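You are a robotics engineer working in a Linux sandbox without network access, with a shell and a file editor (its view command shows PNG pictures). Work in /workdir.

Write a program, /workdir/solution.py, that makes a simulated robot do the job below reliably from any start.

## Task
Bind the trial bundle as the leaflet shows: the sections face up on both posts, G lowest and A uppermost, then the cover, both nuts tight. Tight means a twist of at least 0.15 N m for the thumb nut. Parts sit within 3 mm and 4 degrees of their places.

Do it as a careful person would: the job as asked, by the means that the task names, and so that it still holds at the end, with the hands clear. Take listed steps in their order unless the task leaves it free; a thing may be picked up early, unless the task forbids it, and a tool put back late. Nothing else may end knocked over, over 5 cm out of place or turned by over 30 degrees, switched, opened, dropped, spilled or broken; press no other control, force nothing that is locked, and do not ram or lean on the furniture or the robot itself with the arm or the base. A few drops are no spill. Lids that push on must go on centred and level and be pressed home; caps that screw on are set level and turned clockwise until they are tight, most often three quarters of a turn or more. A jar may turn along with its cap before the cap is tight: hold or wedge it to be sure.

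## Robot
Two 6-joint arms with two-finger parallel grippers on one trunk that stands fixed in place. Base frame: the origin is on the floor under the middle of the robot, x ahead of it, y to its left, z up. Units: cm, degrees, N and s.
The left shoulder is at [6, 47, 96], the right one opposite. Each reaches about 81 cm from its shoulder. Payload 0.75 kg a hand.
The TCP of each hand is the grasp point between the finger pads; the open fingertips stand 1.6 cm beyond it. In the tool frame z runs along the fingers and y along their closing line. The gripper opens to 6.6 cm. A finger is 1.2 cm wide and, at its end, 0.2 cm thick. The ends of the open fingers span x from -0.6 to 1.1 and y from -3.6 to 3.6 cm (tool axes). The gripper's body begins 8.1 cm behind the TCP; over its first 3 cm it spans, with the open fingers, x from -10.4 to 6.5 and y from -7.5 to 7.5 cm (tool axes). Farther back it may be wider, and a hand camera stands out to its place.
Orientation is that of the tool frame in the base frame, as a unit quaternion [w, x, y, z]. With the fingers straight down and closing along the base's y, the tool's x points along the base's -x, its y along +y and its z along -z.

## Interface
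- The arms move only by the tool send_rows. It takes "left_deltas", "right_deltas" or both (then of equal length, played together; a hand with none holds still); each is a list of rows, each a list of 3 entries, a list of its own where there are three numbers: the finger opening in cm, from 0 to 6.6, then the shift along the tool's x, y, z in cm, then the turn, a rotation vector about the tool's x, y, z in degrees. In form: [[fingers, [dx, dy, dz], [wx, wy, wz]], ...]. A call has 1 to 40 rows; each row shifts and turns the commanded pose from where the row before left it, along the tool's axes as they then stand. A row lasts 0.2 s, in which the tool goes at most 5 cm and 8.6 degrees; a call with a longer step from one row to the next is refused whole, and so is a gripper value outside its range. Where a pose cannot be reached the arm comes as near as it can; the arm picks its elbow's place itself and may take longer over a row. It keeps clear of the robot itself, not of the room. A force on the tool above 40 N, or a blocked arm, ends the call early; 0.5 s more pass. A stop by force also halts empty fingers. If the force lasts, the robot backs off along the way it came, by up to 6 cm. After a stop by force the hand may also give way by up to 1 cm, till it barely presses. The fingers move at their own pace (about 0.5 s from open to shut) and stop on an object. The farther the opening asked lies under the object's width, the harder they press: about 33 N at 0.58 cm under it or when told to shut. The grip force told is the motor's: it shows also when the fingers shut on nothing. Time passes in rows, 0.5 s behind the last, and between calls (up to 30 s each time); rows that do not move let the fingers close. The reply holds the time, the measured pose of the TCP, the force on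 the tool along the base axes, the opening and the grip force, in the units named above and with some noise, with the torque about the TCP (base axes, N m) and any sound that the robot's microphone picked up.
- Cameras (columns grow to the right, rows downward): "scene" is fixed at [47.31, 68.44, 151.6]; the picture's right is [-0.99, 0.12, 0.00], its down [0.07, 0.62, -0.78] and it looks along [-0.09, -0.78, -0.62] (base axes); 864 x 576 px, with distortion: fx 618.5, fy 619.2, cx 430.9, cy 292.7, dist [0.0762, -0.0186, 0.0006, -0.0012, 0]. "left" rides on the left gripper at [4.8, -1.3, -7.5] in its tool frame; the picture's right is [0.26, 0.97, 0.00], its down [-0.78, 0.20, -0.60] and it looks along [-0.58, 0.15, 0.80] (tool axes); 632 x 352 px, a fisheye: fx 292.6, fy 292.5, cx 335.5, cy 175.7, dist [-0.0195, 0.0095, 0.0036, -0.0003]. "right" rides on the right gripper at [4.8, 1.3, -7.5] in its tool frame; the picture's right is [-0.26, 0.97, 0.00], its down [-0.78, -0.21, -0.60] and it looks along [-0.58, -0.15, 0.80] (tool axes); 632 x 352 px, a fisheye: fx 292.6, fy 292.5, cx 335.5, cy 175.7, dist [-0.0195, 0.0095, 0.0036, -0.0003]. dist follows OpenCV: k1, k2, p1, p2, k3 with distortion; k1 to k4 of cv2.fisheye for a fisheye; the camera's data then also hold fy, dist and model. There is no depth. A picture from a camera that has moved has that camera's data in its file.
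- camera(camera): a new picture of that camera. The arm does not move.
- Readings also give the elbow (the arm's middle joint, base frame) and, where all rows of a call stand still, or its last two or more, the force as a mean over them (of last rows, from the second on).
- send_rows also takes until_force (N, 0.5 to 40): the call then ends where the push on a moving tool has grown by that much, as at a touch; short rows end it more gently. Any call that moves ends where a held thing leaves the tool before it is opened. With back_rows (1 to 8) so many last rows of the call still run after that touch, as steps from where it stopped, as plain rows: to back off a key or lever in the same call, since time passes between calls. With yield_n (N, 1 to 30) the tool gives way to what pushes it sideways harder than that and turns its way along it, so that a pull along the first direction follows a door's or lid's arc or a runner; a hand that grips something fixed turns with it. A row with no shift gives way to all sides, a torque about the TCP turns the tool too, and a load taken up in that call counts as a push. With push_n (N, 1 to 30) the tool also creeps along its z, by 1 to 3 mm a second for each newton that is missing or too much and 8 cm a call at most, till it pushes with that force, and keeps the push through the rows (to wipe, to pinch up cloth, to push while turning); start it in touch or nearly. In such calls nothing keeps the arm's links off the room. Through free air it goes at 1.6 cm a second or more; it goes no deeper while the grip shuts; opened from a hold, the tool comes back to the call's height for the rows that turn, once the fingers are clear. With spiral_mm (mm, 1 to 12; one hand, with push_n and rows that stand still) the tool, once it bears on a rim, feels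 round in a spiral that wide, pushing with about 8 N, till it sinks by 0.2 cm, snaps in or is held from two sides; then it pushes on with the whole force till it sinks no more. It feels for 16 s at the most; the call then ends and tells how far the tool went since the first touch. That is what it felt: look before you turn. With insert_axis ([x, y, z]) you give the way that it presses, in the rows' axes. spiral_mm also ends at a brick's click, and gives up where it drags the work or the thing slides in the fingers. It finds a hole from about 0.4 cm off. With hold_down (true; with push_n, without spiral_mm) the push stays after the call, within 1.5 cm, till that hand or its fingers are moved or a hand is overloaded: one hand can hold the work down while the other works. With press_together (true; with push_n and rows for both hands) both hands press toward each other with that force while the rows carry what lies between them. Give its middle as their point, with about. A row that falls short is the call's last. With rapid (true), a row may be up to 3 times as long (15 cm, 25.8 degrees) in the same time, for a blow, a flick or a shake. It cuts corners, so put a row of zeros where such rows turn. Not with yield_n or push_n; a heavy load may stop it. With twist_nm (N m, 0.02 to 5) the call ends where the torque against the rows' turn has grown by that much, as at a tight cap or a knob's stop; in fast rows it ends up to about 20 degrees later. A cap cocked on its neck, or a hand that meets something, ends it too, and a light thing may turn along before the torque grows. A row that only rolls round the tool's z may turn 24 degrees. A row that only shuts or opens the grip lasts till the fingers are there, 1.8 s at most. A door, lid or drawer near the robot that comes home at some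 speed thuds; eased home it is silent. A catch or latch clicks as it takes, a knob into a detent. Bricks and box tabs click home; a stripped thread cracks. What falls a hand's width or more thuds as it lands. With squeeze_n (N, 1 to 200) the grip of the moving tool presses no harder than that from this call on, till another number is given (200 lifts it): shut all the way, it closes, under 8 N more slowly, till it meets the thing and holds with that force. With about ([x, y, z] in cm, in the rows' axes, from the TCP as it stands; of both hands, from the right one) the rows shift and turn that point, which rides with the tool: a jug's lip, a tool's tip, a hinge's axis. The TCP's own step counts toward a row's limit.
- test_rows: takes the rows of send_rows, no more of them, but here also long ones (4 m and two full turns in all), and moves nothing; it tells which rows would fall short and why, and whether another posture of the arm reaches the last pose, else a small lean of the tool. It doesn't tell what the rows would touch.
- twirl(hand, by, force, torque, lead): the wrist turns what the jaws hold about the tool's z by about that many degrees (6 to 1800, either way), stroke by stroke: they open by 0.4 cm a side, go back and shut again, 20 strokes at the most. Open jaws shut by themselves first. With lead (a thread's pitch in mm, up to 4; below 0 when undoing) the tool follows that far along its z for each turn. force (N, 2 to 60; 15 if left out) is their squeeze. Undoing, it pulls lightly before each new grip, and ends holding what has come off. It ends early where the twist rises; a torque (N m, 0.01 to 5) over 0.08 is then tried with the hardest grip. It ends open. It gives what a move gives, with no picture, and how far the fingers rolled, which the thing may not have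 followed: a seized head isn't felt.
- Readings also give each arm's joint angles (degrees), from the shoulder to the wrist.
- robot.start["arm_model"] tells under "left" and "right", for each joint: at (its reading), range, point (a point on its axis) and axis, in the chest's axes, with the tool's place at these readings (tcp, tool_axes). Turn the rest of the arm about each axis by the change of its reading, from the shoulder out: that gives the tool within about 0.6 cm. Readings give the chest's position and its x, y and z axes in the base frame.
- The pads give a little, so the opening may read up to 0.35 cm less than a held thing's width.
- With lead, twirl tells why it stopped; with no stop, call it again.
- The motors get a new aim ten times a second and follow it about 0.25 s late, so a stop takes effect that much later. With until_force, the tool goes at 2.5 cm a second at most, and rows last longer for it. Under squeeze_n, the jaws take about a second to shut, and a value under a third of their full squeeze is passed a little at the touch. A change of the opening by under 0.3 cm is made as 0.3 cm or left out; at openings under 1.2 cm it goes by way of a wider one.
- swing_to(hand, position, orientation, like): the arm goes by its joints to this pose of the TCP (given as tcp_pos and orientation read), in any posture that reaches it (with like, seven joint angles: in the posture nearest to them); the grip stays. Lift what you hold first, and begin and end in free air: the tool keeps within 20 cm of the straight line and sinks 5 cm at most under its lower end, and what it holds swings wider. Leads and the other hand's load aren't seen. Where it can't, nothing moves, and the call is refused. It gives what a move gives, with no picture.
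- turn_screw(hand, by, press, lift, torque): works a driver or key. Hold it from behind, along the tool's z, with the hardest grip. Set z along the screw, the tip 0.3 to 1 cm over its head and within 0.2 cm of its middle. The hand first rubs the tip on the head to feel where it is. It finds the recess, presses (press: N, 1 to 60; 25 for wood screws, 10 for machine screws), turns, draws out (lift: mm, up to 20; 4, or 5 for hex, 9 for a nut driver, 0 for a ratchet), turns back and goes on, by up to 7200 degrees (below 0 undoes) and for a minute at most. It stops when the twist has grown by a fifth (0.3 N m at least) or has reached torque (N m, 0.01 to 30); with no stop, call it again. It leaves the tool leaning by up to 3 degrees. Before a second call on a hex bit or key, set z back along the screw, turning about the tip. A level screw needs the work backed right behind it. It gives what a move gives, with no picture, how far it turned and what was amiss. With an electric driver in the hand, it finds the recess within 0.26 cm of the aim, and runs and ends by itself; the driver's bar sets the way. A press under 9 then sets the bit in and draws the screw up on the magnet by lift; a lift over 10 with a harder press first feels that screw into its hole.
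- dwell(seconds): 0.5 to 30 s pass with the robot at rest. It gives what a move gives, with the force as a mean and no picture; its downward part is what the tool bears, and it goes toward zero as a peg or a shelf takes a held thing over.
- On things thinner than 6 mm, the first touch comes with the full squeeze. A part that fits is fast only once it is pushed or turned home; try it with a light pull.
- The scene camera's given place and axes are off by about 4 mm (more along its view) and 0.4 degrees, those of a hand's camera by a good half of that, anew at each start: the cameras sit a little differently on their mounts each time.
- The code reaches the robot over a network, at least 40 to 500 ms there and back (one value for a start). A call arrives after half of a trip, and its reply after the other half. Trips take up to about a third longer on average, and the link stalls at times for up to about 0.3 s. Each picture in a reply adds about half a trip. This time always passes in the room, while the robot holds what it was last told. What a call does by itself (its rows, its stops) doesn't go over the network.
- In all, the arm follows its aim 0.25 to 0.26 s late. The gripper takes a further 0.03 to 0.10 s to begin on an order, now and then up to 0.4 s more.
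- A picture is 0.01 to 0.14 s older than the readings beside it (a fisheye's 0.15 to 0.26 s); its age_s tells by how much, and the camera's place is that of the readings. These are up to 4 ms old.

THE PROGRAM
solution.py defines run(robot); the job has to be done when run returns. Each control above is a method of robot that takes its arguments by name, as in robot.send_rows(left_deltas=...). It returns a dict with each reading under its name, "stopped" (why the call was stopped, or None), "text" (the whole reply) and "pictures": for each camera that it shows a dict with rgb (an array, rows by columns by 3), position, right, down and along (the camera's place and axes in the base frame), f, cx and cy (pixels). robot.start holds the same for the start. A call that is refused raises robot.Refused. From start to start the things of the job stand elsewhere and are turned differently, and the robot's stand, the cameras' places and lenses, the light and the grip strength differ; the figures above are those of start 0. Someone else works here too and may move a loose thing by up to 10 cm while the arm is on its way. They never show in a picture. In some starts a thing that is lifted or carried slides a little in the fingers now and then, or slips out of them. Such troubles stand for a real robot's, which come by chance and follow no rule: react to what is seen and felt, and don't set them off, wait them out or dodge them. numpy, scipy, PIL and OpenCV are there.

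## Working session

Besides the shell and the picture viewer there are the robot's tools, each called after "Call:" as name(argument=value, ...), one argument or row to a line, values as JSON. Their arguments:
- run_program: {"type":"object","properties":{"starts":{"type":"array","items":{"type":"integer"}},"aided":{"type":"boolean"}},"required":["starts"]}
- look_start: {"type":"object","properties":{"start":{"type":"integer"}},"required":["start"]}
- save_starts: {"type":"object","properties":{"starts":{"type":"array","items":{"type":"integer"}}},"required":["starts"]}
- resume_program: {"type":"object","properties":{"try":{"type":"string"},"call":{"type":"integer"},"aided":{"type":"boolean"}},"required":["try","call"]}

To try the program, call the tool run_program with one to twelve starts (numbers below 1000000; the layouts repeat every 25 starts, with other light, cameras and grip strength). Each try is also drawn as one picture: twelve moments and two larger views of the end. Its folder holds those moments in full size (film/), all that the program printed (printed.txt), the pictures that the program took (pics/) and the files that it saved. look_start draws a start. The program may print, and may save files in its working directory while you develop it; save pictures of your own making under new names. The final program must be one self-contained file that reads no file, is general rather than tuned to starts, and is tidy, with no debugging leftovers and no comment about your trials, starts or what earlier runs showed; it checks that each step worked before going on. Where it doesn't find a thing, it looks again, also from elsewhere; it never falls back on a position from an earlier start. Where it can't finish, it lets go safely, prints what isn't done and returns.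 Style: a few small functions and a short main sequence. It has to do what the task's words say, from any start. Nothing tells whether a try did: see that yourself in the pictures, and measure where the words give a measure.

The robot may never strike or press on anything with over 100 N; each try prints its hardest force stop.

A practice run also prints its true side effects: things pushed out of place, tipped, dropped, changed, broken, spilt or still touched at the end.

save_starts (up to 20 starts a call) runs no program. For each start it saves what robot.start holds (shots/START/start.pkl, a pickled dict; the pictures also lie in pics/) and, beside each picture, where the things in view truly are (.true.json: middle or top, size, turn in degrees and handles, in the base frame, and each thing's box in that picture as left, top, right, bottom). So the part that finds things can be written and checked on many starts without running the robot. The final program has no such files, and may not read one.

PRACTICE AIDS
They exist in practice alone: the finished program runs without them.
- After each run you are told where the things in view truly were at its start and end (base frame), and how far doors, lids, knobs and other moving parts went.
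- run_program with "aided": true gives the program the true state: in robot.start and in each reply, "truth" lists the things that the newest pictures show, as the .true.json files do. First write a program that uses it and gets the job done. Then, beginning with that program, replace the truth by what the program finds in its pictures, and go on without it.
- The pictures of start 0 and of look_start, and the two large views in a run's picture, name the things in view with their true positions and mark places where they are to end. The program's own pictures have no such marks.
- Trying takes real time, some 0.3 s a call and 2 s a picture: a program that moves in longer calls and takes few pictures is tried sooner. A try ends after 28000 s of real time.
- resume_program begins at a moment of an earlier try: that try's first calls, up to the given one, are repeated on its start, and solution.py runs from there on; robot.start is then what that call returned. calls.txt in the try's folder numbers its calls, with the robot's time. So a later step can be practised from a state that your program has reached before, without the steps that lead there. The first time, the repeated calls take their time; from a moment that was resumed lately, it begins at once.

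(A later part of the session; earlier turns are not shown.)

```bash
cd /workdir && cat src/40_arm.py src/50_room.py
```

```text
# ---------------------------------------------------------------- the arms

UPPER_ARM, FOREARM, HAND = (5.955, 30.), 30., 20.
LOWEST, HIGHEST = np.array([-120, -70, 16, -171, 12, -171]), np.array([120, 69.5, 165, 171, 116, 171])
# How far friction and sag leave each joint from its aim, going down and going up.
LAG = np.array([[.17, 2.3, .8, .17, .2, .2], [-.2, .12, -.25, -.15, -.3, -.15]])
# The doubt about each joint's zero, about the shoulder's pose and about the camera's mount.
ARM_DOUBT = np.array([2.5, 1.5, 1.5, 4, 2, 3, 3, 3, .15, .1, .1, .4, .2, .2, .2, .25, .25, .25])
EMPTY = .07  # fingers that have shut on nothing are nearer than this
FINGER = np.concatenate([grid((-.6, .9), (0, .3), [1.6]), grid((-1.2, 1.75), (0, 2.9), [-2.6]),
                         grid((-1.8, 2.1), (0, 3.6), [-4.2]), grid((-2, 2.3), (0, 3.6), [-8.1])])
LINKS = [[box((-2.5, 8), (-3.5, 3.5), (8, 33))], [box((0, 32), (-3.2, 3.2), (-3, 3))],
         [box((-2.2, 2.3), (-7.5, 7.5), (-10.6, -8.1)), box((-3.3, 3.3), (-3.5, 3.5), (-21, -10)),
          box((-10.6, -3), (-2.6, 2.6), (-15, -9.2)),
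          Solid(np.r_[grid((2.6, 5.4), (-2.4, 2.4), [-6.9]), grid((2.6, 6.5), (-2.4, 2.4), (-9.2, -10.6))])]]


class Unfinished(Exception):
    """A step that can't be done."""


class Dropped(Unfinished):
    """What a hand carried has left it."""


def fingers(width, frame=np.eye(4)):
    return [Solid(place(frame, FINGER * [1, sign, 1] + sign * width / 2 * Y)) for sign in (-1, 1)]


def gripper(width):
    return LINKS[2] + fingers(width)


def links(base, side, joints):
    """The poses of the upper arm, the forearm and the tool."""
    waist, shoulder, elbow, roll, bend, spin = np.moveaxis(joints, -1, 0)
    upper = base @ turn(z=side * waist) @ turn(y=shoulder)
    fore = upper @ shift(UPPER_ARM[0], 0, UPPER_ARM[1]) @ turn(y=elbow - 90) @ turn(x=side * roll)
    return upper, fore, fore @ shift(FOREARM) @ turn(y=bend + 90) @ turn(z=side * spin) @ shift(z=HAND)


def joints_for(base, side, tools):
    """The joints that give these tool poses; out of reach the elbow comes out straight."""
    tools = inv(base) @ tools
    x, y, z = np.moveaxis(tools[..., :3, 3] - HAND * tools[..., :3, 2], -1, 0)
    upper, crook = np.hypot(*UPPER_ARM), np.arctan2(*UPPER_ARM)
    reach = norm([x, y, z], axis=0)
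    at_shoulder = np.arccos(np.clip((upper ** 2 + reach ** 2 - FOREARM ** 2) / (2 * upper * reach), -1, 1))
    at_elbow = np.arccos(np.clip((reach ** 2 - upper ** 2 - FOREARM ** 2) / (2 * upper * FOREARM), -1, 1))
    waist, shoulder, elbow = np.degrees([np.arctan2(y, x), np.arctan2(np.hypot(x, y), z) - at_shoulder - crook,
                                         at_elbow + crook])
    rest = inv(turn(z=waist) @ turn(y=shoulder + elbow - 90)) @ tools @ turn(y=-90)
    roll, bend, spin = np.degrees([np.arctan2(rest[..., 1, 0], -rest[..., 2, 0]),
                                   np.arccos(rest[..., 0, 0].clip(-1, 1)),
                                   np.arctan2(rest[..., 0, 1], rest[..., 0, 2])])
    return np.stack([side * waist, shoulder, elbow, side * roll, bend, side * spin], -1)


class Arm:
    """One arm. Its joints and its tool pose are the true ones, as far as its camera has shown the readings' errors."""

    def __init__(self, robot, hand):
        self.robot, self.hand, self.side = robot, hand, 1 if hand == "right" else -1
        model, chest = robot.start["arm_model"][hand], np.round(robot.start["chest position"], 1)
        self.shoulder = shift(*(chest + model["point"][1]))
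        self.errors, self.sightings, self.sag = np.zeros(18), [], np.zeros(6)
        self.held, self.in_hand, self.opening = None, np.eye(4), 6.6
        self.take_in(robot.start)
        self.aim, self.mount = self.told, inv(self.told) @ View(robot.start["pictures"][hand]).pose

    def take_in(self, reply):
        w, *xyz = reply[self.hand + "_orientation"]
        self.told = pose(Rotation.from_quat([*xyz, w]).as_matrix(), reply[self.hand + "_tcp_pos"])
        self.width, self.reply = reply[self.hand + "_gripper_width"], reply
        if self.held:
            self.held.pose = self.tool @ self.in_hand

    @property
    def joints(self):
        return joints_for(self.shoulder, self.side, self.told) + self.errors[:6]

    @property
    def tool(self):
        return self.links(self.joints)[2]

    @property
    def base(self):
        return self.shoulder @ untwist(self.errors[6:12])

    def links(self, joints):
        return links(self.base, self.side, joints)

    def solve(self, tools):
        return joints_for(self.base, self.side, tools)

    def strain(self, joints):
        """A cost that grows toward the joints' limits and is infinite beyond them."""
        room = np.minimum(joints - self.errors[:6] - LOWEST, HIGHEST - joints + self.errors[:6])
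        return np.where(room > 0, np.exp(-room.clip(0) / 8), np.inf).sum(-1)

    def camera(self, read, errors):
        tool = links(self.shoulder @ untwist(errors[6:12]), self.side, read + errors[:6])[2]
        return tool @ self.mount @ untwist(errors[12:])

    def limbs(self, joints):
        return [Body(solids, frame) for solids, frame in zip(LINKS, self.links(joints))]

    def bodies(self):
        return [*self.limbs(self.joints)[:2], Body(gripper(self.width), self.tool)]

    def view(self, reply):
        return View(reply["pictures"][self.hand], fingers(self.width, inv(self.mount)))

    def look(self):
        """A new picture from the hand's camera, at the pose where that is believed to be."""
        self.take_in(self.robot.dwell(seconds=.5))
        view = self.view(self.robot.camera(camera=self.hand))
        view.read = joints_for(self.shoulder, self.side, view.pose @ inv(self.mount))
        view.pose = self.camera(view.read, self.errors)
        return view

    def calibrate(self, view):
        """Learn from one more picture whose true pose was found."""
        scatter = view.scatter + np.diag(np.repeat([.06, .12], 3) ** 2)
        self.sightings.append((view.read, inv(view.pose), inv(np.linalg.cholesky(scatter))))
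        self.fit_errors()

    def fit_errors(self):
        read, back, weight = map(np.array, zip(*self.sightings))

        def misses(errors):
            miss = weight @ twist(back @ self.camera(read, errors))[..., None]
            return np.r_[miss.ravel(), errors / ARM_DOUBT]

        self.errors = least_squares(misses, self.errors, loss="soft_l1", f_scale=2, max_nfev=12).x

    def aim_for(self, joints, way=0):
        """The pose to command for these joints, when each comes down (-1), comes up (1) or rests (0)."""
        lag = self.sag + (LAG[0] * (1 - way) + LAG[1] * (1 + way)) / 2
        return links(self.shoulder, self.side, joints - self.errors[:6] - lag)[2]

    def resume(self):
        """Make the commanded pose known again: rows only shift it, and stops and contacts do so too."""
        aim = self.aim_for(self.joints)
        x, y, z, w = Rotation.from_matrix(aim[:3, :3]).as_quat().tolist()
        with suppress(self.robot.Refused):
            self.take_in(self.robot.swing_to(hand=self.hand, position=aim[:3, 3].tolist(), orientation=[w, x, y, z]))
            self.aim = aim

    def send(self, aims, **options):
        poses = [self.aim]
        for aim in aims:
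            step = twist(inv(poses[-1]) @ aim)
            poses.extend(between(poses[-1], aim, 1 + int(max(norm(step[:3]) / 4.9, norm(step[3:]) / 8.5))))
        steps, self.aim = twist(inv(poses[:-1]) @ poses[1:]), poses[-1]
        for first in range(0, len(steps), 40):
            rows = [[float(self.opening), step[:3].tolist(), step[3:].tolist()] for step in steps[first:first + 40]]
            self.take_in(self.robot.send_rows(**{self.hand + "_deltas": rows}, **options))
            self.halt = self.reply["stopped"] or "out of reach" * ("out of reach" in self.reply["text"])
            print("lag", joints_for(self.shoulder, self.side, self.told) - joints_for(self.shoulder, self.side, self.aim))
            if self.halt or "push_n" in options:
                self.aim = self.told
            if self.held and self.width < EMPTY:
                self.held = None
                raise Dropped(f"the {self.hand} hand has lost its load")
            if self.halt:
                break
        return not self.halt

    def rub_down(self, force):
        """Push straight down, and feel round in a spiral till the tool sinks."""
        self.send([self.aim] * 2, push_n=force, spiral_mm=4, insert_axis=(-self.told[2, :3]).tolist())

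    def grip(self, opening, squeeze=200):
        if opening != self.opening:
            self.opening = opening
            self.send([self.aim_for(self.joints)] * 2, squeeze_n=squeeze)

    def follow(self, path, pace=1., way=None, **options):
        """Drive the joints through a path, each aimed past its goal by its lag; tell whether nothing stopped them."""
        path = np.vstack([self.joints, path])
        legs = [np.linspace(a, b, 2 + int(abs(b - a).max() / 2))[1:] for a, b in zip(path, path[1:])]
        fine = np.vstack([path[:1], *legs])
        tools = self.links(fine)[2]
        steps = twist(inv(tools[:-1]) @ tools[1:])
        clock = np.r_[0, np.maximum(norm(steps[:, :3], axis=1) / 3.5, norm(steps[:, 3:], axis=1) / 6.5).cumsum() / pace]
        ticks = np.linspace(0, clock[-1], 2 + int(clock[-1]))
        marks = np.array([np.interp(ticks, clock, column) for column in fine.T]).T
        trend, aims = np.zeros(6), []
        for before, mark in zip(marks, marks[1:]):
            trend = (.8 * trend + (mark - before) / .1).clip(-1, 1)
            aims.append(self.aim_for(mark, trend if way is None else way))
        return self.send(aims, **options)

    def glide(self, tool, pace=.5):
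        """Move the tool straight to a pose; go on when it's only stopped by parting from what it has let go."""
        step = twist(inv(self.tool) @ tool)
        self.follow(self.solve(between(self.tool, tool, 1 + int(norm(step[:3]) + norm(step[3:]) / 3))), pace)
        if "left the tool" in self.halt:
            self.glide(tool, pace)

    def settle(self, tool, tolerance, onward=-Z, point=(0, 0, 0)):
        """Bring a point of the tool exactly to its place. At each try all joints come from 2 cm behind, the way
        that they turn when the tool goes on, so that their lags repeat and can be learnt."""
        self.resume()
        goal = self.solve(tool)
        run_up = 2 * (self.solve(shift(*onward) @ tool) - goal)
        way = np.copysign(1, run_up)
        for _ in range(4):
            self.follow([goal - way * np.maximum(abs(run_up), [.5, 1, 1.2, .8, .8, .8])], .5, -way)
            self.follow([goal], .13, way)
            miss = place(self.tool, point) - place(tool, point)
            print("settle", miss)
            if self.halt:
                break
            self.sag = (self.sag + .8 * (self.joints - goal)).clip(-1, 1)
            if norm(miss - .5 * (miss @ onward) * onward) < tolerance:
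                break

    def close_in(self, tool, standoff, tolerance=.2):
        """Line the open fingers up while they are clear of a thing, then move them straight round it.
        Give how far they end from their place."""
        self.settle(tool @ shift(z=-standoff), tolerance, tool[:3, 2])
        self.glide(tool, .15)
        print("closed", twist(inv(tool) @ self.tool)[:3])
        return norm((self.tool - tool)[:3, 3])


# ---------------------------------------------------------------- the room and the ways through it

PARKED = np.array([0, -35, 95, 0, 100, 0.])
WORK_AREA = shift(50, -15, BOARD)  # the middle of the part of the table that is searched
UPRIGHT = pose(np.array([-Z, -X, Y]).T)  # a plate standing on its hole edge and facing along y


class Sorter(Body):
    """Four slots in a row along y, which is also the way that the plates face."""

    def __init__(self, frame, plates):
        super().__init__([box((-8, 8), (-10, 10), (0, 5))], frame)
        self.plates, self.aside = list(plates), np.zeros(3)
        for plate, y in zip(plates, (np.arange(4) - 1.5) * 5.5):
            plate.pose = frame @ shift(0, y + plate.thickness / 2, 1.4 + plate.back) @ UPRIGHT

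    def move(self, motion):
        for body in self, *self.plates:
            body.pose = motion @ body.pose

    def hull(self):
        if not self.plates:
            return self
        points = np.concatenate([place(inv(self.pose) @ plate.pose, outline(plate.solids)) for plate in self.plates])
        return Body(self.solids + [box(*np.c_[points.min(0) - .3, points.max(0) + .3])], self.pose)


class Room:
    """What is known of the things, and the two arms among them."""

    def __init__(self, robot):
        self.robot, self.left, self.right = robot, Arm(robot, "left"), Arm(robot, "right")
        self.jig, self.posts = wooden_jig(), Round(POSTS, .25, 0, POST_TOP - .17)
        self.plates, self.stack = [Plate(*entry) for entry in STACK], [Plate("back board", "purple", .2, None, False)]
        self.sorters, self.bound = [], []
        self.table = Body([box((10, 120), (-120, 120), (0, TABLE))])
        self.stand = Body([box((-40, 18), (-90, 90), (78, 83.3))])
        self.unseen = [Body([box((20, 120), (-120, 120), (0, 92))])]
        self.put_jig(WORK_AREA)

    def put_jig(self, frame):
        self.jig.pose = self.posts.pose = self.stack[0].pose = frame

    @property
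    def height(self):
        return sum(plate.thickness for plate in self.stack[1:])

    def other(self, arm):
        return self.left if arm is self.right else self.right

    def furniture(self):
        """The table, the robot's stand, and the leaflet somewhere behind the jig."""
        leaflet = Solid(np.r_[grid((4.5, 36), (-32, 32), [-6]), grid((17, 36), (-32, 32), [21])])
        return [self.table, self.stand, Body([leaflet], self.jig.pose)]

    def bundle(self):
        """The jig on its runners, with all that lies on it."""
        pile = np.r_[grid((-13.9, 1.6), (-10.9, 10.9), (-1, self.height)), grid([-15.1], (-10.5, -7.5), [0]),
                     grid([-15.1], (7.5, 10.5), [max(0, self.height - .2)])]
        jig = [box((-12, 1), (-9.7, 9.7), (-6.2, -1.5)), box((-14.4, 2.4), (-11.7, 11.7), (-1.5, .7))]
        posts = [box((-.3, .3), (y - .3, y + .3), (0, POST_TOP)) for y in POSTS[:, 1]]
        return Body([*jig, Solid(pile), *posts], self.jig.pose)

    def obstacles(self, arm):
        other, sorters = self.other(arm), [sorter.hull() for sorter in self.sorters]
        return [*self.furniture(), *other.bodies(), *filter(None, [other.held]), self.bundle(), *sorters,
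                *self.bound, *self.unseen]

    def screens(self, arm=None):
        """All that may hide something from that arm's camera."""
        standing = [plate for sorter in self.sorters for plate in sorter.plates]
        bodies = [self.jig, self.stack[-1], *self.sorters, *standing]
        for each in self.left, self.right:
            bodies += [*filter(None, [each.held]), *(each.bodies() if each is not arm else [])]
        return bodies


def gaps(arm, joints, obstacles, width=None):
    """For each posture, how far the arm and its load stay from each obstacle."""
    load = [place(arm.in_hand, outline(arm.held.solids))] if arm.held else []
    parts = outline(LINKS[0]), outline(LINKS[1]), np.concatenate([outline(gripper(width or arm.width)), *load])
    points = np.concatenate([place(*pair) for pair in zip(arm.links(np.reshape(joints, (-1, 6))), parts)], axis=1)
    return distances(points, obstacles)


def distances(points, obstacles):
    """From each set of points to each obstacle."""
    flat = np.r_[points.reshape(-1, 3).T, np.ones((1, points[..., 0].size))].astype(np.float32)

    def to(solid, frame):
        return (np.float32(solid.planes @ inv(frame)) @ flat).max(0).reshape(points.shape[:-1]).min(-1)

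    return np.stack([np.min([to(solid, body.pose) for solid in body.solids], axis=0) for body in obstacles], -1)


def route(arm, goal, obstacles, margin):
    """A short path of joints to the goal, searched among random postures. Only near its ends may the margin shrink."""
    ends, random = np.array([arm.joints, goal]), np.random.default_rng(int(9 * margin))
    at_ends = gaps(arm, ends, obstacles)

    def clear(joints):
        away = abs(joints[:, None] - ends).max(-1)[..., None]
        return (gaps(arm, joints, obstacles) > np.minimum(margin, (at_ends - .3 + margin / 40 * away).min(1))).all(-1)

    def passable(a, b):
        return clear(np.linspace(a, b, 3 + int(abs(b - a).max() / 2.5))).all()

    if passable(*ends):
        return ends[1:]
    nearby = shift(*(random.normal([-3, 0, 8], 6, (120, 1, 3)).T)).reshape(-1, 1, 4, 4) @ arm.links(ends)[2]
    anywhere = ends[0] + random.random((250, 1)) * (goal - ends[0]) + random.normal([0, -12, -5, 0, 0, 0], 20, (250, 6))
    nodes = np.r_[arm.solve(nearby).reshape(-1, 6), anywhere]
    nodes = nodes[np.isfinite(arm.strain(nodes))]
    nodes = np.r_[ends, nodes[clear(nodes)]]
    lengths, checked = 4 + norm((nodes[:, None] - nodes) * [1, 1, 1, .4, .5, .3], axis=-1) ** 1.1, set()
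    for _ in range(600):
        before, path = dijkstra(lengths, indices=1, return_predecessors=True)[1], [0]
        while before[path[-1]] >= 0:
            path.append(before[path[-1]])
        if path[-1] != 1:
            break
        for pair in zip(path, path[1:]):
            if pair not in checked and not passable(*nodes[list(pair)]):
                lengths[pair] = lengths[pair[::-1]] = 0
                break
            checked.add(pair)
        else:
            return nodes[path[1:]]
    if margin > 1:
        return route(arm, goal, obstacles, margin / 2)
    raise Unfinished(f"the {arm.hand} arm finds no free way")


def travel(room, arm, goal):
    arm.resume()
    arm.sag = arm.sag * np.exp(-norm(goal - arm.joints) / 30)
    if not arm.follow(route(arm, goal, room.obstacles(arm), 3), .7 if arm.held else 1.):
        raise Unfinished(f"the {arm.hand} arm was stopped on its way: {arm.halt}")


def park(room, arm):
    if abs(arm.joints - PARKED).max() > 10:
        travel(room, arm, PARKED)


def viewpoint(room, arm, bodies, nearest, shun=(), obstacles=(), margin=4., screens=(), way=-Z, cone=90):
    """The posture from which the arm's camera tells most about these bodies, away from those to be shunned.
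    It looks the given way, give or take so many degrees."""
    random, count = np.random.default_rng(len(shun)), 30000
    centre = np.mean([place(body.pose, solid.points).mean(0) for body in bodies for solid in body.solids[:2]], axis=0)
    along = unit(random.normal(way, cone / 75, (count, 3)))
    right = unit(np.cross(along, random.normal(size=(count, 3))))
    ranges = np.linspace(nearest, nearest + 24, count)[:, None]
    cameras = pose(np.stack([right, np.cross(along, right), along], -1), centre - along * ranges)
    cameras = cameras @ turn(x=random.uniform(-16, -4, count))
    joints = arm.solve(cameras @ inv(arm.mount))
    keep, blocking = [], [*room.obstacles(arm), *obstacles]
    easy = (arm.strain(joints) < 1.1) & (along @ way > np.cos(np.radians(cone)))
    for part in np.array_split(np.flatnonzero(easy), 12):
        if len(part) and len(keep) < 150:
            keep.extend(part[gaps(arm, joints[part], blocking).min(-1) > margin][:50])
    if not keep:
        raise Unfinished(f"the {arm.hand} camera can't be brought into view")
    view, screens, worth = arm.view(room.robot.start), [*bodies, *screens], []
    for view.pose, posture in zip(cameras[keep], joints[keep]):
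        rows = [leverage(view, *view.marks(body, screens)[::2], body.pose) for body in bodies]
        told = np.mean([np.linalg.slogdet(part.T @ part + np.eye(6))[1] for part in rows])
        near = sum(np.exp(-norm(posture - other) / 40) for other in shun)
        worth.append(told - 12 * near - 2 * arm.strain(posture) - norm(posture - arm.joints) / 100)
    return joints[keep[np.argmax(worth)]]
```

```bash
cd /workdir && cat src/00_head.py src/10_space.py src/20_things.py src/30_vision.py
```

```text
"""Bind the trial bundle: seven sections and the cover onto two posts, then both thumb nuts."""
from contextlib import suppress
from copy import copy
from itertools import combinations, permutations, product

import cv2
import numpy as np
from scipy.linalg import block_diag
from scipy.optimize import least_squares, linear_sum_assignment
from scipy.sparse.csgraph import dijkstra
from scipy.spatial import ConvexHull
from scipy.spatial.transform import Rotation
LOG = []  # dbg

# ---------------------------------------------------------------- poses (4 x 4, cm and degrees)

inv, norm = np.linalg.inv, np.linalg.norm
X, Y, Z = np.eye(3)


def pose(axes=np.eye(3), at=(0, 0, 0)):
    result = np.tile(np.eye(4), np.broadcast_shapes(np.shape(axes)[:-2], np.shape(at)[:-1]) + (1, 1))
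    result[..., :3, :3], result[..., :3, 3] = axes, at
    return result


def shift(x=0., y=0., z=0.):
    return pose(at=np.stack(np.broadcast_arrays(x, y, z), -1))


def turn(x=0., y=0., z=0.):
    vector = np.stack(np.broadcast_arrays(x, y, z), -1).astype(float)
    axes = Rotation.from_rotvec(np.nan_to_num(vector).reshape(-1, 3), degrees=True).as_matrix()
    return pose(axes.reshape(vector.shape + (3,)))


def twist(step):
    """A pose as its shift and its rotation vector."""
    return np.concatenate([step[..., :3, 3], Rotation.from_matrix(step[..., :3, :3]).as_rotvec(degrees=True)], -1)


def untwist(six):
    six = np.moveaxis(six, -1, 0)
    return shift(*six[:3]) @ turn(*six[3:])


def between(start, end, count):
    return start @ untwist(np.linspace(0, twist(inv(start) @ end), count + 1)[1:])


def place(frame, points):
    points = np.asarray(points, float)
    moved = points.reshape(-1, 3) @ frame[..., :3, :3].swapaxes(-1, -2) + frame[..., None, :3, 3]
    return moved.reshape(frame.shape[:-2] + points.shape)


def unit(vectors):
    return vectors / (norm(vectors, axis=-1, keepdims=True) + 1e-12)


def grid(*ranges):
    return np.stack(np.meshgrid(*ranges, indexing="ij"), -1).reshape(-1, len(ranges)).astype(float)


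def spread(limit, step):
    return np.arange(-int(limit / step), int(limit / step) + 1) * step


class Solid:
    """The convex hull of some corners, with points along its edges."""

    def __init__(self, corners):
        self.planes = np.unique(ConvexHull(corners).equations.round(5), axis=0)
        on = abs(corners @ self.planes[:, :3].T + self.planes[:, 3]) < .01
        self.points = np.concatenate([corners] + [
            np.linspace(corners[i], corners[j], 2 + int(norm(corners[i] - corners[j]) / 3))[1:-1]
            for i, j in combinations(range(len(corners)), 2) if (on[i] & on[j]).sum() > 1])

    def hides(self, eye, points):
        outside = self.planes[:, :3] @ eye + self.planes[:, 3] + .02
        rate = (points - eye) @ self.planes[:, :3].T + 1e-12
        cut = -outside / rate
        return np.where(rate < 0, cut, 0).max(-1).clip(0) < np.where(rate > 0, cut, 1).min(-1).clip(None, 1)


def box(xs, ys, zs):
    return Solid(grid(xs, ys, zs))


def outline(solids):
    return np.concatenate([solid.points for solid in solids])


# ---------------------------------------------------------------- the things' shapes

TABLE, BOARD = 74., 80.2  # heights of the table and of the back board's face
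POSTS, POST_TOP = np.array([[0., -4., 0.], [0., 4., 0.]]), 5.25
NUT_RADIUS, NUT_HEIGHT, DISC = 1.135, 1.3, .85  # the last is the height of the disc's middle
STANCES = [np.eye(4), shift(z=NUT_HEIGHT) @ turn(y=180),  # of a nut: upright, upside down, on its rim
           *turn(z=np.arange(0, 360, 20)) @ shift(-DISC, 0, NUT_RADIUS) @ turn(y=90)]
STACK = [  # from below: name, paint, thickness, place of the tab
    ("section G", "grey", .4, -9), ("section F", "pink", .6, -6), ("section E", "blue", .6, -3),
    ("section D", "green", .6, 0), ("section C", "yellow", .7, 3), ("section B", "orange", .4, 6),
    ("section A", "red", .5, 9), ("cover", "purple", .2, None)]


def edge(start, end, outward, facing=Z, beyond=(0, 0, 0), spacing=.4):
    """Marks along a line where paint ends. Each holds its point, the line's way, the way out of the paint,
    the painted face's normal and that of a face beyond which has the same paint."""
    start, end = np.array(start, float), np.array(end, float)
    count = max(1, int(norm(end - start) / spacing))
    points = start + (end - start) * (np.arange(count)[:, None] + .5) / count
    return np.stack(np.broadcast_arrays(points, unit(end - start), outward, facing, beyond), 1)


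def window(xs, ys):
    """Marks round a rectangle that is left out of the paint."""
    return np.concatenate([edge((x, ys[0] + .3, 0), (x, ys[1] - .3, 0), side * X) for x, side in zip(xs, (1, -1))] +
                          [edge((xs[0] + .3, y, 0), (xs[1] - .3, y, 0), side * Y) for y, side in zip(ys, (1, -1))])


def ring(centre, radius, sign, count=12):
    ways = turn(z=np.arange(count) * 360 / count)[:, :3, 0]
    return np.stack(np.broadcast_arrays(centre + radius * ways, np.cross(Z, ways), sign * ways, Z, 0 * Z), 1)


def box_edges(*spans):
    """Marks on the long edges of a painted box, once for either face that meets there."""
    axes, marks = np.eye(3), []
    for (i, j, k), a, b in product(permutations(range(3)), (0, 1), (0, 1)):
        start, end = np.zeros(3), np.zeros(3)
        start[[i, j, k]] = spans[i][a], spans[j][b], spans[k][0]
        end[[i, j, k]] = spans[i][a], spans[j][b], spans[k][1]
        if norm(end - start) > .5:
            marks.append(edge(start, end, (2 * a - 1) * axes[i], (2 * b - 1) * axes[j], (2 * a - 1) * axes[i]))
    return np.concatenate(marks)


class Body:
    """A rigid thing: its solids, its pose, its paint and the marks where that ends."""

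    def __init__(self, solids, frame=np.eye(4), paint=None, marks=np.zeros((0, 5, 3))):
        self.solids, self.pose, self.paint, self.marks = solids, frame, paint, marks

    def marks_for(self, eye):
        """The marks that show from a point given in the body's frame."""
        sight = unit(eye - self.marks[:, 0])
        return self.marks[((sight * self.marks[:, 3]).sum(-1) > .08) & ((sight * self.marks[:, 4]).sum(-1) <= .08)]


class Plate(Body):
    """A section or a board. The origin is on its face between the holes; x runs from the tab edge to the holes."""

    def __init__(self, name, paint, thickness, tab, label=True):
        self.name, self.thickness, self.label = name, thickness, label
        self.front, self.back, side, sheet = (-13.9, 1.5, 10.8, .2) if tab is None else (-13.6, 1.2, 10.5, .08)
        spans = (self.front, self.back), (-side, side)
        solids, marks = [box(*spans, (-thickness, 0))], [box_edges(*spans, (-sheet, 0))]
        if tab is not None:
            solids.append(box((self.front - 1.4, self.front + .1), (tab - 1.5, tab + 1.5), (-sheet - .1, .1)))
        if label:
            marks += [window((-11, -4.4) if tab is None else (-10.72, -5.71), (-7, 7))]
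            marks += [ring(hole, .32, -1) for hole in POSTS]
        super().__init__(solids, paint=paint, marks=np.concatenate(marks))

    def marks_for(self, eye):
        marks = super().marks_for(eye)
        return marks[unit(eye - marks[:, 0])[:, 2] > .1]


class Round(Body):
    """Upright brass cylinders, known by their outline against whatever lies behind them."""

    def __init__(self, centres, radius, bottom, top):
        self.centres, self.radius, self.bottom, self.top = centres, radius, bottom, top
        rim = ring(0, radius, 1)[:, 0]
        super().__init__([Solid(np.r_[centre + rim + bottom * Z, centre + rim + top * Z]) for centre in centres])

    def marks_for(self, eye):
        marks = []
        for centre in self.centres:
            side = unit(np.cross(Z, eye - centre))
            for way in side, -side:
                foot = centre + self.radius * way
                marks.append(edge(foot + self.bottom * Z, foot + self.top * Z, way, spacing=.2))
            for height in self.bottom, self.top:
                rim = ring(centre + height * Z, self.radius, 1, 12 + int(20 * self.radius))
                near = ((eye - rim[:, 0]) * rim[:, 2]).sum(-1) > 0
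                marks.append(rim[near != ((eye[2] > height) == (height == self.top))])
        return np.concatenate(marks)


class Nut(Body):
    """A thumb nut: a disc with a dark bore, on a short hub. The origin is in the middle of the hub's underside."""
    disc, hub = Round([0 * Z], NUT_RADIUS, .43, NUT_HEIGHT - .03), Round([0 * Z], .75, .02, .43)
    bore = ring(NUT_HEIGHT * Z, .25, 1)
    bore = np.r_[bore, ring(0 * Z, .25, 1) * [1, 1, -1]]

    def __init__(self, frame):
        super().__init__(self.disc.solids + self.hub.solids, frame)

    @property
    def foot(self):
        """The place on the ground under the disc's middle."""
        return shift(*place(self.pose, DISC * Z)[:2], place(self.pose, outline(self.solids))[:, 2].min() - .02)

    def marks_for(self, eye):
        marks = [self.bore[(unit(eye - self.bore[:, 0]) * self.bore[:, 3]).sum(-1) > .3]]
        for part, other in permutations((self.disc, self.hub)):
            rim = part.marks_for(eye)
            marks.append(rim[~other.solids[0].hides(eye, 2 * (rim[:, 0] - .1 * rim[:, 2]) - eye)])
        return np.concatenate(marks)


def wooden_jig():
    """The jig's platform, lip and fences. The origin is between the posts, on the back board."""
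    spans = [((-14.39, 2.36), (-11.67, 11.67), (-1.48, -.28)), ((-14.42, -14.), (-11.2, 11.2), (-.28, .05)),
             ((1.63, 2.35), (-11.68, 11.68), (-.28, .7)), ((-6.13, 1.63), (10.93, 11.68), (-.28, .7)),
             ((-6.13, 1.63), (-11.68, -10.93), (-.28, .7))]
    return Body([box(*span) for span in spans], paint="wood", marks=np.concatenate([box_edges(*s) for s in spans]))


# ---------------------------------------------------------------- pictures

PAINTS = {  # each in shade and in light, against the table's grey
    "white": [(1., 1., 1.), (1.3, 1.3, 1.3)],
    "grey": [(.48, .46, .45), (.58, .58, .57), (.75, .75, .74)],
    "black": [(.15, .15, .15), (.33, .33, .33)],
    "wood": [(.5, .37, .22), (.95, .77, .48), (1.2, 1.06, .84)],
    "purple": [(.27, .14, .28), (.55, .32, .58), (.72, .5, .78)],
    "red": [(.7, .24, .22), (1., .45, .42)],
    "orange": [(.95, .58, .23), (1.08, .75, .35), (1.25, .88, .48)],
    "yellow": [(.7, .54, .22), (.85, .7, .26), (1.2, 1.1, .5)],
    "green": [(.42, .7, .4), (.65, .97, .68)],
    "blue": [(.28, .43, .64), (.5, .72, 1.)],
    "pink": [(1.05, .76, .88), (1.25, 1.03, 1.18)]}


def tint(rgb):
    """Colours as two chroma values and a lightness that counts for little."""
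    light = rgb.mean(-1) + .06
    return np.stack([(rgb[..., 0] - rgb[..., 1]) / light,
                     .6 * (rgb[..., 0] + rgb[..., 1] - 2 * rgb[..., 2]) / light, .3 * np.log(light)], -1)


def sample(image, pixels):
    flat = np.nan_to_num(pixels).reshape(-1, pixels.shape[-2], 2).clip(-9, 9999).astype(np.float32)
    parts = [cv2.remap(image, flat[i:i + 30000], None, cv2.INTER_LINEAR, borderMode=cv2.BORDER_REPLICATE)
             for i in range(0, len(flat), 30000)]
    return np.concatenate(parts).reshape(pixels.shape[:-1] + image.shape[2:])


class View:
    """A picture, its lens, and the pose of its camera."""

    def __init__(self, picture, fingers=()):
        axes = np.array([picture["right"], picture["down"], picture["along"]]).T
        self.pose = pose(Rotation.from_matrix(axes).as_matrix(), picture["position"])
        self.lens, self.fingers = picture, fingers
        rgb = picture["rgb"].astype(np.float32) + 1
        red, green, blue = rgb[::4, ::4].reshape(-1, 3).T
        plain = (abs((red + blue) / green - 2) < .16) & (abs(blue / red - .88) < .2) & (green > 90)
        self.rgb = rgb / np.median(np.c_[red, green, blue][plain], axis=0) if plain.sum() > 50 else rgb / 170
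        self.tint = tint(cv2.GaussianBlur(self.rgb, (0, 0), .7))
        self.paints, self.shares = dict(PAINTS), {}

    def project(self, points):
        x, y, z = np.moveaxis(place(inv(self.pose), points), -1, 0)
        k = self.lens["dist"]
        if self.lens["model"] == "fisheye":
            radius = np.hypot(x, y) + 1e-9
            angle = np.arctan2(radius, z).clip(None, 1.5)
            scale = angle * np.polyval([*k[3::-1], 1], angle ** 2) / radius
            u, v = x * scale, y * scale
        else:
            x, y = (x / z.clip(1e-3)).clip(-1.5, 1.5), (y / z.clip(1e-3)).clip(-1.5, 1.5)
            r2 = x * x + y * y
            scale = np.polyval([k[4], k[1], k[0], 1], r2)
            u = x * scale + 2 * k[2] * x * y + k[3] * (r2 + 2 * x * x)
            v = y * scale + 2 * k[3] * x * y + k[2] * (r2 + 2 * y * y)
        return np.stack([self.lens["f"] * u + self.lens["cx"], self.lens["fy"] * v + self.lens["cy"]], -1)

    def holds(self, pixels):
        size = np.array(self.rgb.shape[1::-1])
        inside = ((pixels > 4) & (pixels < size - 5)).all(-1)
        if self.lens["model"] == "fisheye":
            inside &= norm(pixels - [self.lens["cx"], self.lens["cy"]], axis=-1) < 1.05 * self.lens["f"]
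        return inside

    def clear(self, points, bodies):
        """Which points these bodies don't hide."""
        clear = np.ones(len(points), bool)
        for body in bodies:
            back = inv(body.pose)
            eye, local = place(back, self.pose[:3, 3]), place(back, points)
            for solid in body.solids:
                clear[clear] = ~solid.hides(eye, local[clear])
        return clear

    def sees(self, points, bodies):
        return self.holds(self.project(points)) & self.clear(points, [*bodies, Body(self.fingers, self.pose)])

    def adapt(self, plate, bodies):
        """Add a plate's paint and its label's white, as the light falls on them here, to the known shades."""
        face = grid(np.arange(-13, 1), spread(9, 1.5), [.05])
        on_label = (abs(face[:, 0] + 8.2) < 2.5) & (abs(face[:, 1]) < 7) & plate.label
        for paint, part in (plate.paint, ~on_label), ("white", on_label):
            points = place(plate.pose, face[part])
            points = points[self.sees(points, [plate, *bodies])]
            if len(points) > 12:
                shade = np.median(sample(self.rgb, self.project(points)), axis=0)
                self.paints[paint], self.shares = [*self.paints[paint], shade], {}

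    def marks(self, body, bodies):
        """The body's marks in sight: their points, their pixels and the way out of the paint in the picture."""
        marks = body.marks_for(place(inv(body.pose), self.pose[:3, 3]))
        marks = marks[self.sees(place(body.pose, marks[:, 0]), bodies)]
        pixels, along, outward = (self.project(place(body.pose, marks[:, 0] + step))
                                  for step in (0, .05 * marks[:, 1], .05 * marks[:, 2]))
        normal = unit(along - pixels)[:, ::-1] * [1, -1]
        return place(body.pose, marks[:, 0]), pixels, normal * np.sign(((outward - pixels) * normal).sum(-1))[:, None]

    def share(self, paint):
        """For each pixel, how likely it is to show that paint."""
        if not self.shares:
            odds = {name: sum((.003 + cv2.transform(np.square(self.tint - shade), np.ones((1, 3)))) ** -2
                              for shade in tint(np.float32(shades))) for name, shades in self.paints.items()}
            total = sum(odds.values())
            self.shares = {name: (value / total).astype(np.float32) for name, value in odds.items()}
        return self.shares[paint]


def crossings(view, body, bodies, reach):
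    """Where the picture shows the body's paint end, near each mark: points, normals, misses in pixels, weights."""
    points, pixels, normal = view.marks(body, bodies)
    if not len(points):
        return points, normal, np.zeros(0), np.zeros(0)
    steps = np.arange(-reach - 2, reach + 2.1, .5)
    line = pixels[:, None] + normal[:, None] * steps[:, None]
    rgb = np.mean([sample(view.rgb, line + side * normal[:, None, ::-1] * [1, -1]) for side in (-1, 0, 1)], axis=0)
    if body.paint:
        share = sample(view.share(body.paint), line)
    else:
        share = ((norm(tint(rgb) - tint(rgb[:, -2:-1]), axis=-1) - .08) / .3).clip(0, 1)
    slope = norm(rgb[:, 2:] - rgb[:, :-2], axis=-1)
    peak = (slope[:, 3:-3] >= slope[:, 2:-4]) & (slope[:, 3:-3] >= slope[:, 4:-2])
    score = peak * (slope[:, 3:-3] / .06).clip(0, 1) * (share[:, :-8] - share[:, 8:]).clip(0)
    best = (score / (1 + (steps[4:-4] / reach) ** 2)).argmax(1)
    rows = np.arange(len(best))
    window = slope[rows[:, None], best[:, None] + np.arange(1, 6)]
    window = (window - .5 * window[:, 2:3]).clip(0) + 1e-9
    miss = steps[best + 4] + window @ np.linspace(-1, 1, 5) / window.sum(1)
    return points, normal, miss, (score[rows, best] / .4).clip(0, 1) * (score[rows, best] > .1)


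def leverage(view, points, normal, frame):
    """Pixels along the normals that the points go for each cm and degree that they move with the frame."""
    pixels = view.project(points)
    push = np.stack([((view.project(points + .01 * axis) - pixels) * normal).sum(-1) / .01
                     for axis in frame[:3, :3].T], -1)
    return np.c_[push, np.radians(np.cross(place(inv(frame), points), push))]


def within(shifts, turns, pivot=(0, 0, 0)):
    """How firmly a pose is believed that may be off by so many cm and degrees, at and about a point of its own."""
    rows = np.eye(6)
    rows[:3, 3:] = np.radians(np.cross(pivot, np.eye(3)))
    rows /= np.r_[np.ones(3) * shifts, np.ones(3) * turns][:, None]
    return rows.T @ rows


def fit(view, shown, free, others=(), reaches=(10, 10, 8, 6, 4, 3, 2, 2)):
    """Move what is free (bodies or the view, each with how firmly its pose is believed) till the shown bodies'
    marks lie on the picture's edges. Gives, for each shown body, how many marks met an edge and how many it shows."""
    expected, trust = [thing.pose for thing in free], block_diag(*free.values())
    for reach in reaches:
        matrix, met = trust.copy(), []
        vector = trust @ np.concatenate([twist(inv(thing.pose) @ first) for thing, first in zip(free, expected)])
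        for body in shown:
            points, normal, miss, weight = crossings(view, body, [*shown, *others], reach)
            met.append([np.sum((weight > 0) & (abs(miss) < 1.2)), len(miss)])
            weight = .3 * weight / (1 + (4 * miss / reach) ** 2) * (2 / reach) ** 2
            rows = np.hstack([leverage(view, points, normal, thing.pose) * ((thing is body) - (thing is view))
                              for thing in free])
            matrix += rows.T @ (rows * weight[:, None])
            vector += rows.T @ (miss * weight)
        covariance = inv(matrix)
        for i, (thing, step) in enumerate(zip(free, (covariance @ vector).reshape(-1, 6))):
            thing.pose, thing.scatter = thing.pose @ untwist(step), covariance[6 * i:6 * i + 6, 6 * i:6 * i + 6]
    return np.array(met)


def matched(met, least, share=.5):
    found, shown = met.reshape(-1, 2).sum(0)
    return found >= max(least, share * shown)


def contrast(view, body, frames, others, width, count=50):
    """For the body at each of these poses near its own: how well its paint ends where its marks are."""
    marks = body.marks_for(place(inv(body.pose), view.pose[:3, 3]))
    marks = marks[view.clear(place(body.pose, marks[:, 0]), others)]
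    marks = marks[::len(marks) // count + 1]
    if not len(marks):
        return np.zeros(len(frames))
    inner, outer = (view.project(place(frames, marks[:, 0] + side * marks[:, 2])) for side in (-width, width))
    share = view.share(body.paint)
    return ((sample(share, inner) - sample(share, outer)) * view.holds(outer)).mean(-1)


def about(frame, *ranges):
    """Motions in the room: each combination of these shifts (x, y, z) and turns (x, y, z) in the frame's axes."""
    return frame @ untwist(grid(*ranges)) @ inv(frame)


def search(view, bodies, motions, others=(), width=.5):
    """The motion after which the bodies match the picture best, and how well they then do."""
    score = np.mean([contrast(view, body, motions @ body.pose, [*bodies, *others], width)
                     for body in bodies if body.paint], axis=0)
    return motions[score.argmax()], score.max()
```

```bash
cd /workdir && cat src/60_survey.py src/90_main.py; cat dev/sol_main.py | tail -40; cat dev/ed.py dev/build.sh dev/final.py; cat solution.py | tail -40
```

```text
# ---------------------------------------------------------------- finding the things

def register(room, view, limit, others=()):
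    """Find a camera's true pose from the jig in its picture, up to so many degrees from where it is believed."""
    top = room.stack[-1]
    motions = about(view.pose, [0], [0], [-1, 0, 1], *[spread(limit, .7)] * 2, spread(.8 * limit, 2))
    view.pose = inv(search(view, [room.jig, top], motions, others)[0]) @ view.pose
    view.adapt(top, [room.jig, *others])
    free = {view: within(1.5, 3), top: within((.05, .05, .02), .2)}
    return matched(fit(view, [room.jig, top, room.posts], free, others, (12, 12, 8, 8, 6, 6, 4, 3, 2)), 80)


def find_jig(room):
    """Find roughly where the jig is: with the fixed camera, or else with the hands' cameras from several places."""
    motions, tried = about(WORK_AREA, spread(22, .8), spread(40, .8), [0], [0], [0], spread(12, 4)), []
    for arm in None, *[room.right, room.left] * 3:
        if arm:
            park(room, room.other(arm))
            tried.append(viewpoint(room, arm, [room.jig], 34, tried, margin=6, cone=30))
            travel(room, arm, tried[-1])
        view = arm.look() if arm else View(room.robot.camera(camera="scene")["pictures"]["scene"])
        room.put_jig(search(view, [room.jig, *room.stack], motions, width=.6)[0] @ WORK_AREA)
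        if register(room, view, 1.5, room.screens(arm)):
            return
        room.put_jig(WORK_AREA)
    raise Unfinished("the jig is not in sight")


def calibrate(room, arm, views=3):
    """Learn the errors of an arm's readings from pictures of the jig, taken in unlike postures."""
    park(room, room.other(arm))
    tried = []
    while len(arm.sightings) < views:
        if len(tried) > views + 3:
            raise Unfinished(f"the {arm.hand} camera doesn't find the jig")
        tried.append(viewpoint(room, arm, [room.jig], 26, tried, margin=3 if arm.sightings else 6))
        travel(room, arm, tried[-1])
        view = arm.look()
        if register(room, view, 4 if len(arm.sightings) > 1 else 10):
            arm.calibrate(view)


def anchor(room):
    """Correct the jig's place, so that the shoulders come out where they are on the robot."""
    arms = room.left, room.right
    left, right = (arm.base[:2, 3] for arm in arms)
    middle = np.mean([arm.shoulder[:2, 3] for arm in arms], axis=0)
    motion = shift(*middle) @ turn(z=np.degrees(np.arctan2(*left - right))) @ shift(*-(left + right) / 2)
    room.put_jig(motion @ room.jig.pose)
    print("anchor", twist(motion), twist(room.jig.pose))
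    for arm in arms:
        arm.sightings = [(read, back @ inv(motion), weight) for read, back, weight in arm.sightings]
        arm.errors[6:12] = twist(inv(arm.shoulder) @ motion @ arm.base)
        arm.fit_errors()


def spot_sorter(view, centre, plates):
    """The row of four of these plates, somewhere round a point, that matches the picture best. If only three
    show, the fourth is taken to be the nearest, seen edge on."""
    along, across, best = spread(18, 1.5), spread(24, .5), (-1,)
    shifts = shift(*grid(along, across).T)
    toward = view.pose[:3, 3] - centre
    for yaw in np.degrees(np.arctan2(-toward[0], toward[1])) + spread(75, 5):
        frame, scores = shift(*centre) @ turn(z=yaw), []
        neighbour = Body([box((-20, 20), (.1, .2), (0, 11))], frame)
        for plate in plates:
            plate.pose = frame @ shift(0, plate.thickness / 2, 1.4 + plate.back) @ UPRIGHT
            scores.append(contrast(view, plate, frame @ shifts @ inv(frame) @ plate.pose, [plate, neighbour], .8, 24))
        scores = np.reshape(scores, (len(plates), len(along), len(across)))
        rows = np.stack([scores[..., 11 * slot:len(across) - 33 + 11 * slot] for slot in range(4)])
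        total = rows.max(1).clip(.15).sum(0) + .005 * across[:-33]
        i, j = np.unravel_index(total.argmax(), total.shape)
        if total[i, j] > best[0]:
            best = total[i, j], frame @ shift(along[i], across[j] + 8.25), rows[..., i, j]
    return Sorter(best[1], [plates[k] for k in linear_sum_assignment(-best[2])[1]])


def fit_sorter(view, sorter, limit):
    """Bring a sorter and its plates to where the picture shows them, up to so many cm from where they were."""
    plates, believed = sorter.plates, view.pose
    for reach, step in [(limit, .15 + limit / 14), (.9, .3)] if limit > 1 else []:
        yaws = spread(3 * reach, 5 * step)
        motions = about(sorter.pose, spread(reach, 2 * step), spread(reach, step), [0], [0], [0], yaws)
        sorter.move(search(view, plates, motions, [sorter], step + .1)[0])
    for plate in plates:
        view.adapt(plate, [sorter, *plates])
    doubt = within(.4, .7, place(inv(view.pose), sorter.pose[:3, 3] + 12 * Z))
    met = fit(view, plates, {view: doubt}, [sorter])
    if matched(met, 30):
        sorter.move(believed @ inv(view.pose))
    return met


def shows_all(view, sorter):
    """Fit a sorter to a picture; tell whether that shows each of its plates in its slot and in its own paint."""
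    def paint(shade):
        names = [entry[1] for entry in STACK]
        return min(names, key=lambda name: norm(tint(np.array(PAINTS[name])) - tint(np.array(shade)), axis=1).min())

    mets = fit_sorter(view, sorter, 2)
    return matched(mets, 100, .6) and all(found > 17 and paint(view.paints[plate.paint][-1]) == plate.paint
                                          for found, plate in zip(mets[:, 0], sorter.plates))


def front_view(room, sorter, reach, tried, margin=4):
    """A picture of a sorter from its front, by the arm that it faces, in a posture not tried yet."""
    arm = room.left if sorter.pose[1, 1] > 0 else room.right
    park(room, room.other(arm))
    arm.grip(6.6)
    way = unit(-sorter.pose[:3, 1] - Z)
    tried.append(viewpoint(room, arm, sorter.plates, reach, tried[-2:], margin=margin, way=way, cone=20))
    travel(room, arm, tried[-1])
    return arm.look()


def find_sorters(room):
    """Look on either side of the jig till every plate has been found in a sorter."""
    missing, tried = list(room.plates), []
    for x, y in (-8, 30), (-8, -30), (-16, 26), (-16, -26), (0, 26), (0, -26), (-8, 40), (-8, -40):
        centre = place(room.jig.pose, [x, y, TABLE - BOARD])
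        if not missing or any(norm(sorter.pose[:3, 3] - centre) < 25 for sorter in room.sorters):
            continue
        sorter = Sorter(shift(*centre) @ turn(z=180 * (y > 0)), missing[:4])
        for reach in 40, 34:
            view = front_view(room, sorter, reach, tried)
            sorter = spot_sorter(view, sorter.pose[:3, 3], missing)
            if shows_all(view, sorter):
                room.sorters.append(sorter)
                missing = [plate for plate in missing if plate not in sorter.plates]
                break
    if missing:
        raise Unfinished("not found: " + ", ".join(plate.name for plate in missing))
    room.unseen = []


def survey(room):
    for arm in room.left, room.right:
        arm.resume()
        arm.glide(shift(z=max(0, 108 - arm.tool[2, 3])) @ arm.tool, 1)
    for arm in room.right, room.left:
        park(room, arm)
    find_jig(room)
    for arm in room.left, room.right:
        calibrate(room, arm)
    anchor(room)
    find_sorters(room)


# ---------------------------------------------------------------- the job

def let_go(room, arm):
    """Lower what the hand still holds till it rests on something, and draw the hand back."""
    with suppress(Unfinished):
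        if arm.held:
            down = between(arm.tool, shift(z=TABLE - arm.tool[2, 3]) @ arm.tool, 12)
            arm.follow(arm.solve(down), .15, until_force=12)
            arm.glide(shift(z=1.5) @ arm.tool)
    arm.held = None
    arm.grip(max(arm.opening, NUT_OPENING))
    arm.glide(arm.tool @ APPROACH[-1, 0])
    with suppress(Unfinished):
        park(room, arm)


def run(robot):
    room = Room(robot)
    try:
        survey(room)
        for plate in room.plates:
            lay(room, plate)
        park(room, room.left)
        for post in POSTS:
            bind(room, room.jig.pose @ shift(*post + POST_TOP * Z))
        for sorter in room.sorters:
            if sorter.aside.any():
                slide(room, sorter, -sorter.aside)
        print("The bundle is bound.")
    except (Unfinished, robot.Refused) as reason:
        left_over = [plate.name for plate in room.plates if plate not in room.stack] + ["a nut"] * (2 - len(room.bound))
        print(f"Stopped, as {reason}. Not in place: {', '.join(left_over)}.")
    for arm in room.right, room.left:
        with suppress(robot.Refused):
            let_go(room, arm)
import sys; sys.path.insert(0,'/workdir/dev')
import os; os.environ['OMP_NUM_THREADS']=os.environ['OPENBLAS_NUM_THREADS']='1'
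from rig import *
def run(robot):
    room=begin(robot)
    try:
        survey(room); save(room,'survey')
        for plate in room.plates:
            lay(room,plate); save(room,plate.name[-1])
        park(room,room.left)
        for i,post in enumerate(POSTS):
            bind(room,room.jig.pose@shift(*(post+POST_TOP*Z))); save(room,f'n{i}')
        for sorter in room.sorters:
            if sorter.aside.any(): slide(room, sorter, -sorter.aside)
        print('DONE')
    except Exception as e:
        log(traceback.format_exc()); print('FAIL',room.robot.n,repr(e),'<'.join(f.name for f in traceback.extract_tb(e.__traceback__)[::-1][:6]))
        for c in 'scene','left','right': room.robot.camera(camera=c)
    for arm in room.right,room.left: let_go(room,arm)
def sub(path,a,b,count=1):
    path='/workdir/src/'+path if '/' not in path else path
    s=open(path).read(); assert s.count(a)==count,(path,a,s.count(a)); open(path,'w').write(s.replace(a,b))
#!/bin/bash
cd /workdir && cat src/[0-9]*.py > dev/core.py
"""strip the debug lines -> /workdir/final.py"""
import re
L=[l for l in open('/workdir/dev/core.py') if not re.match(r'\s*(print\("[a-z]+",|LOG\.)',l) and not l.rstrip().endswith('# dbg')]
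s=re.sub(r'\n{4,}','\n\n\n',''.join(L)).rstrip()+'\n'
open('/workdir/final.py','w').write(s); compile(s,'final','exec'); print(len(s.splitlines()),'lines;',[l.strip()[:30] for l in s.splitlines() if 'print' in l or 'LOG' in l])
import numpy as np
from scipy.spatial.transform import Rotation
def show(robot,tag,r):
    T=robot.camera(camera='right').get('truth') or []
    print(tag,r['right_tcp_pos'],r['right_wrist_force'],r['right_gripper_width'],r['right_grasp_force'],(r.get('stopped') or '')[:70],[(t['name'][:5],t['centre'],t['tilt']) for t in T if t['name'][:5] in('front','thumb')])
def run(robot):
    r=robot.dwell(seconds=.5); show(robot,'start',r)
    w,*q=r['right_orientation']; up=Rotation.from_quat([*q,w]).as_matrix()[2]
    r=robot.swing_to(hand='right',position=(np.array(r['right_tcp_pos'])+[0,0,.9]).tolist(),orientation=r['right_orientation']); show(robot,'sync',r)
    r=robot.send_rows(right_deltas=[[0,[0,0,0],[0,0,0]]]*3,squeeze_n=1); show(robot,'weak',r)
    for i in range(4):
        r=robot.send_rows(right_deltas=[[0,(.2*up).tolist(),[0,0,0]]]*4); show(robot,'up',r)
    r=robot.send_rows(right_deltas=[[0,[0,0,0],[0,0,0]]]*3,squeeze_n=200); show(robot,'hard',r)
```

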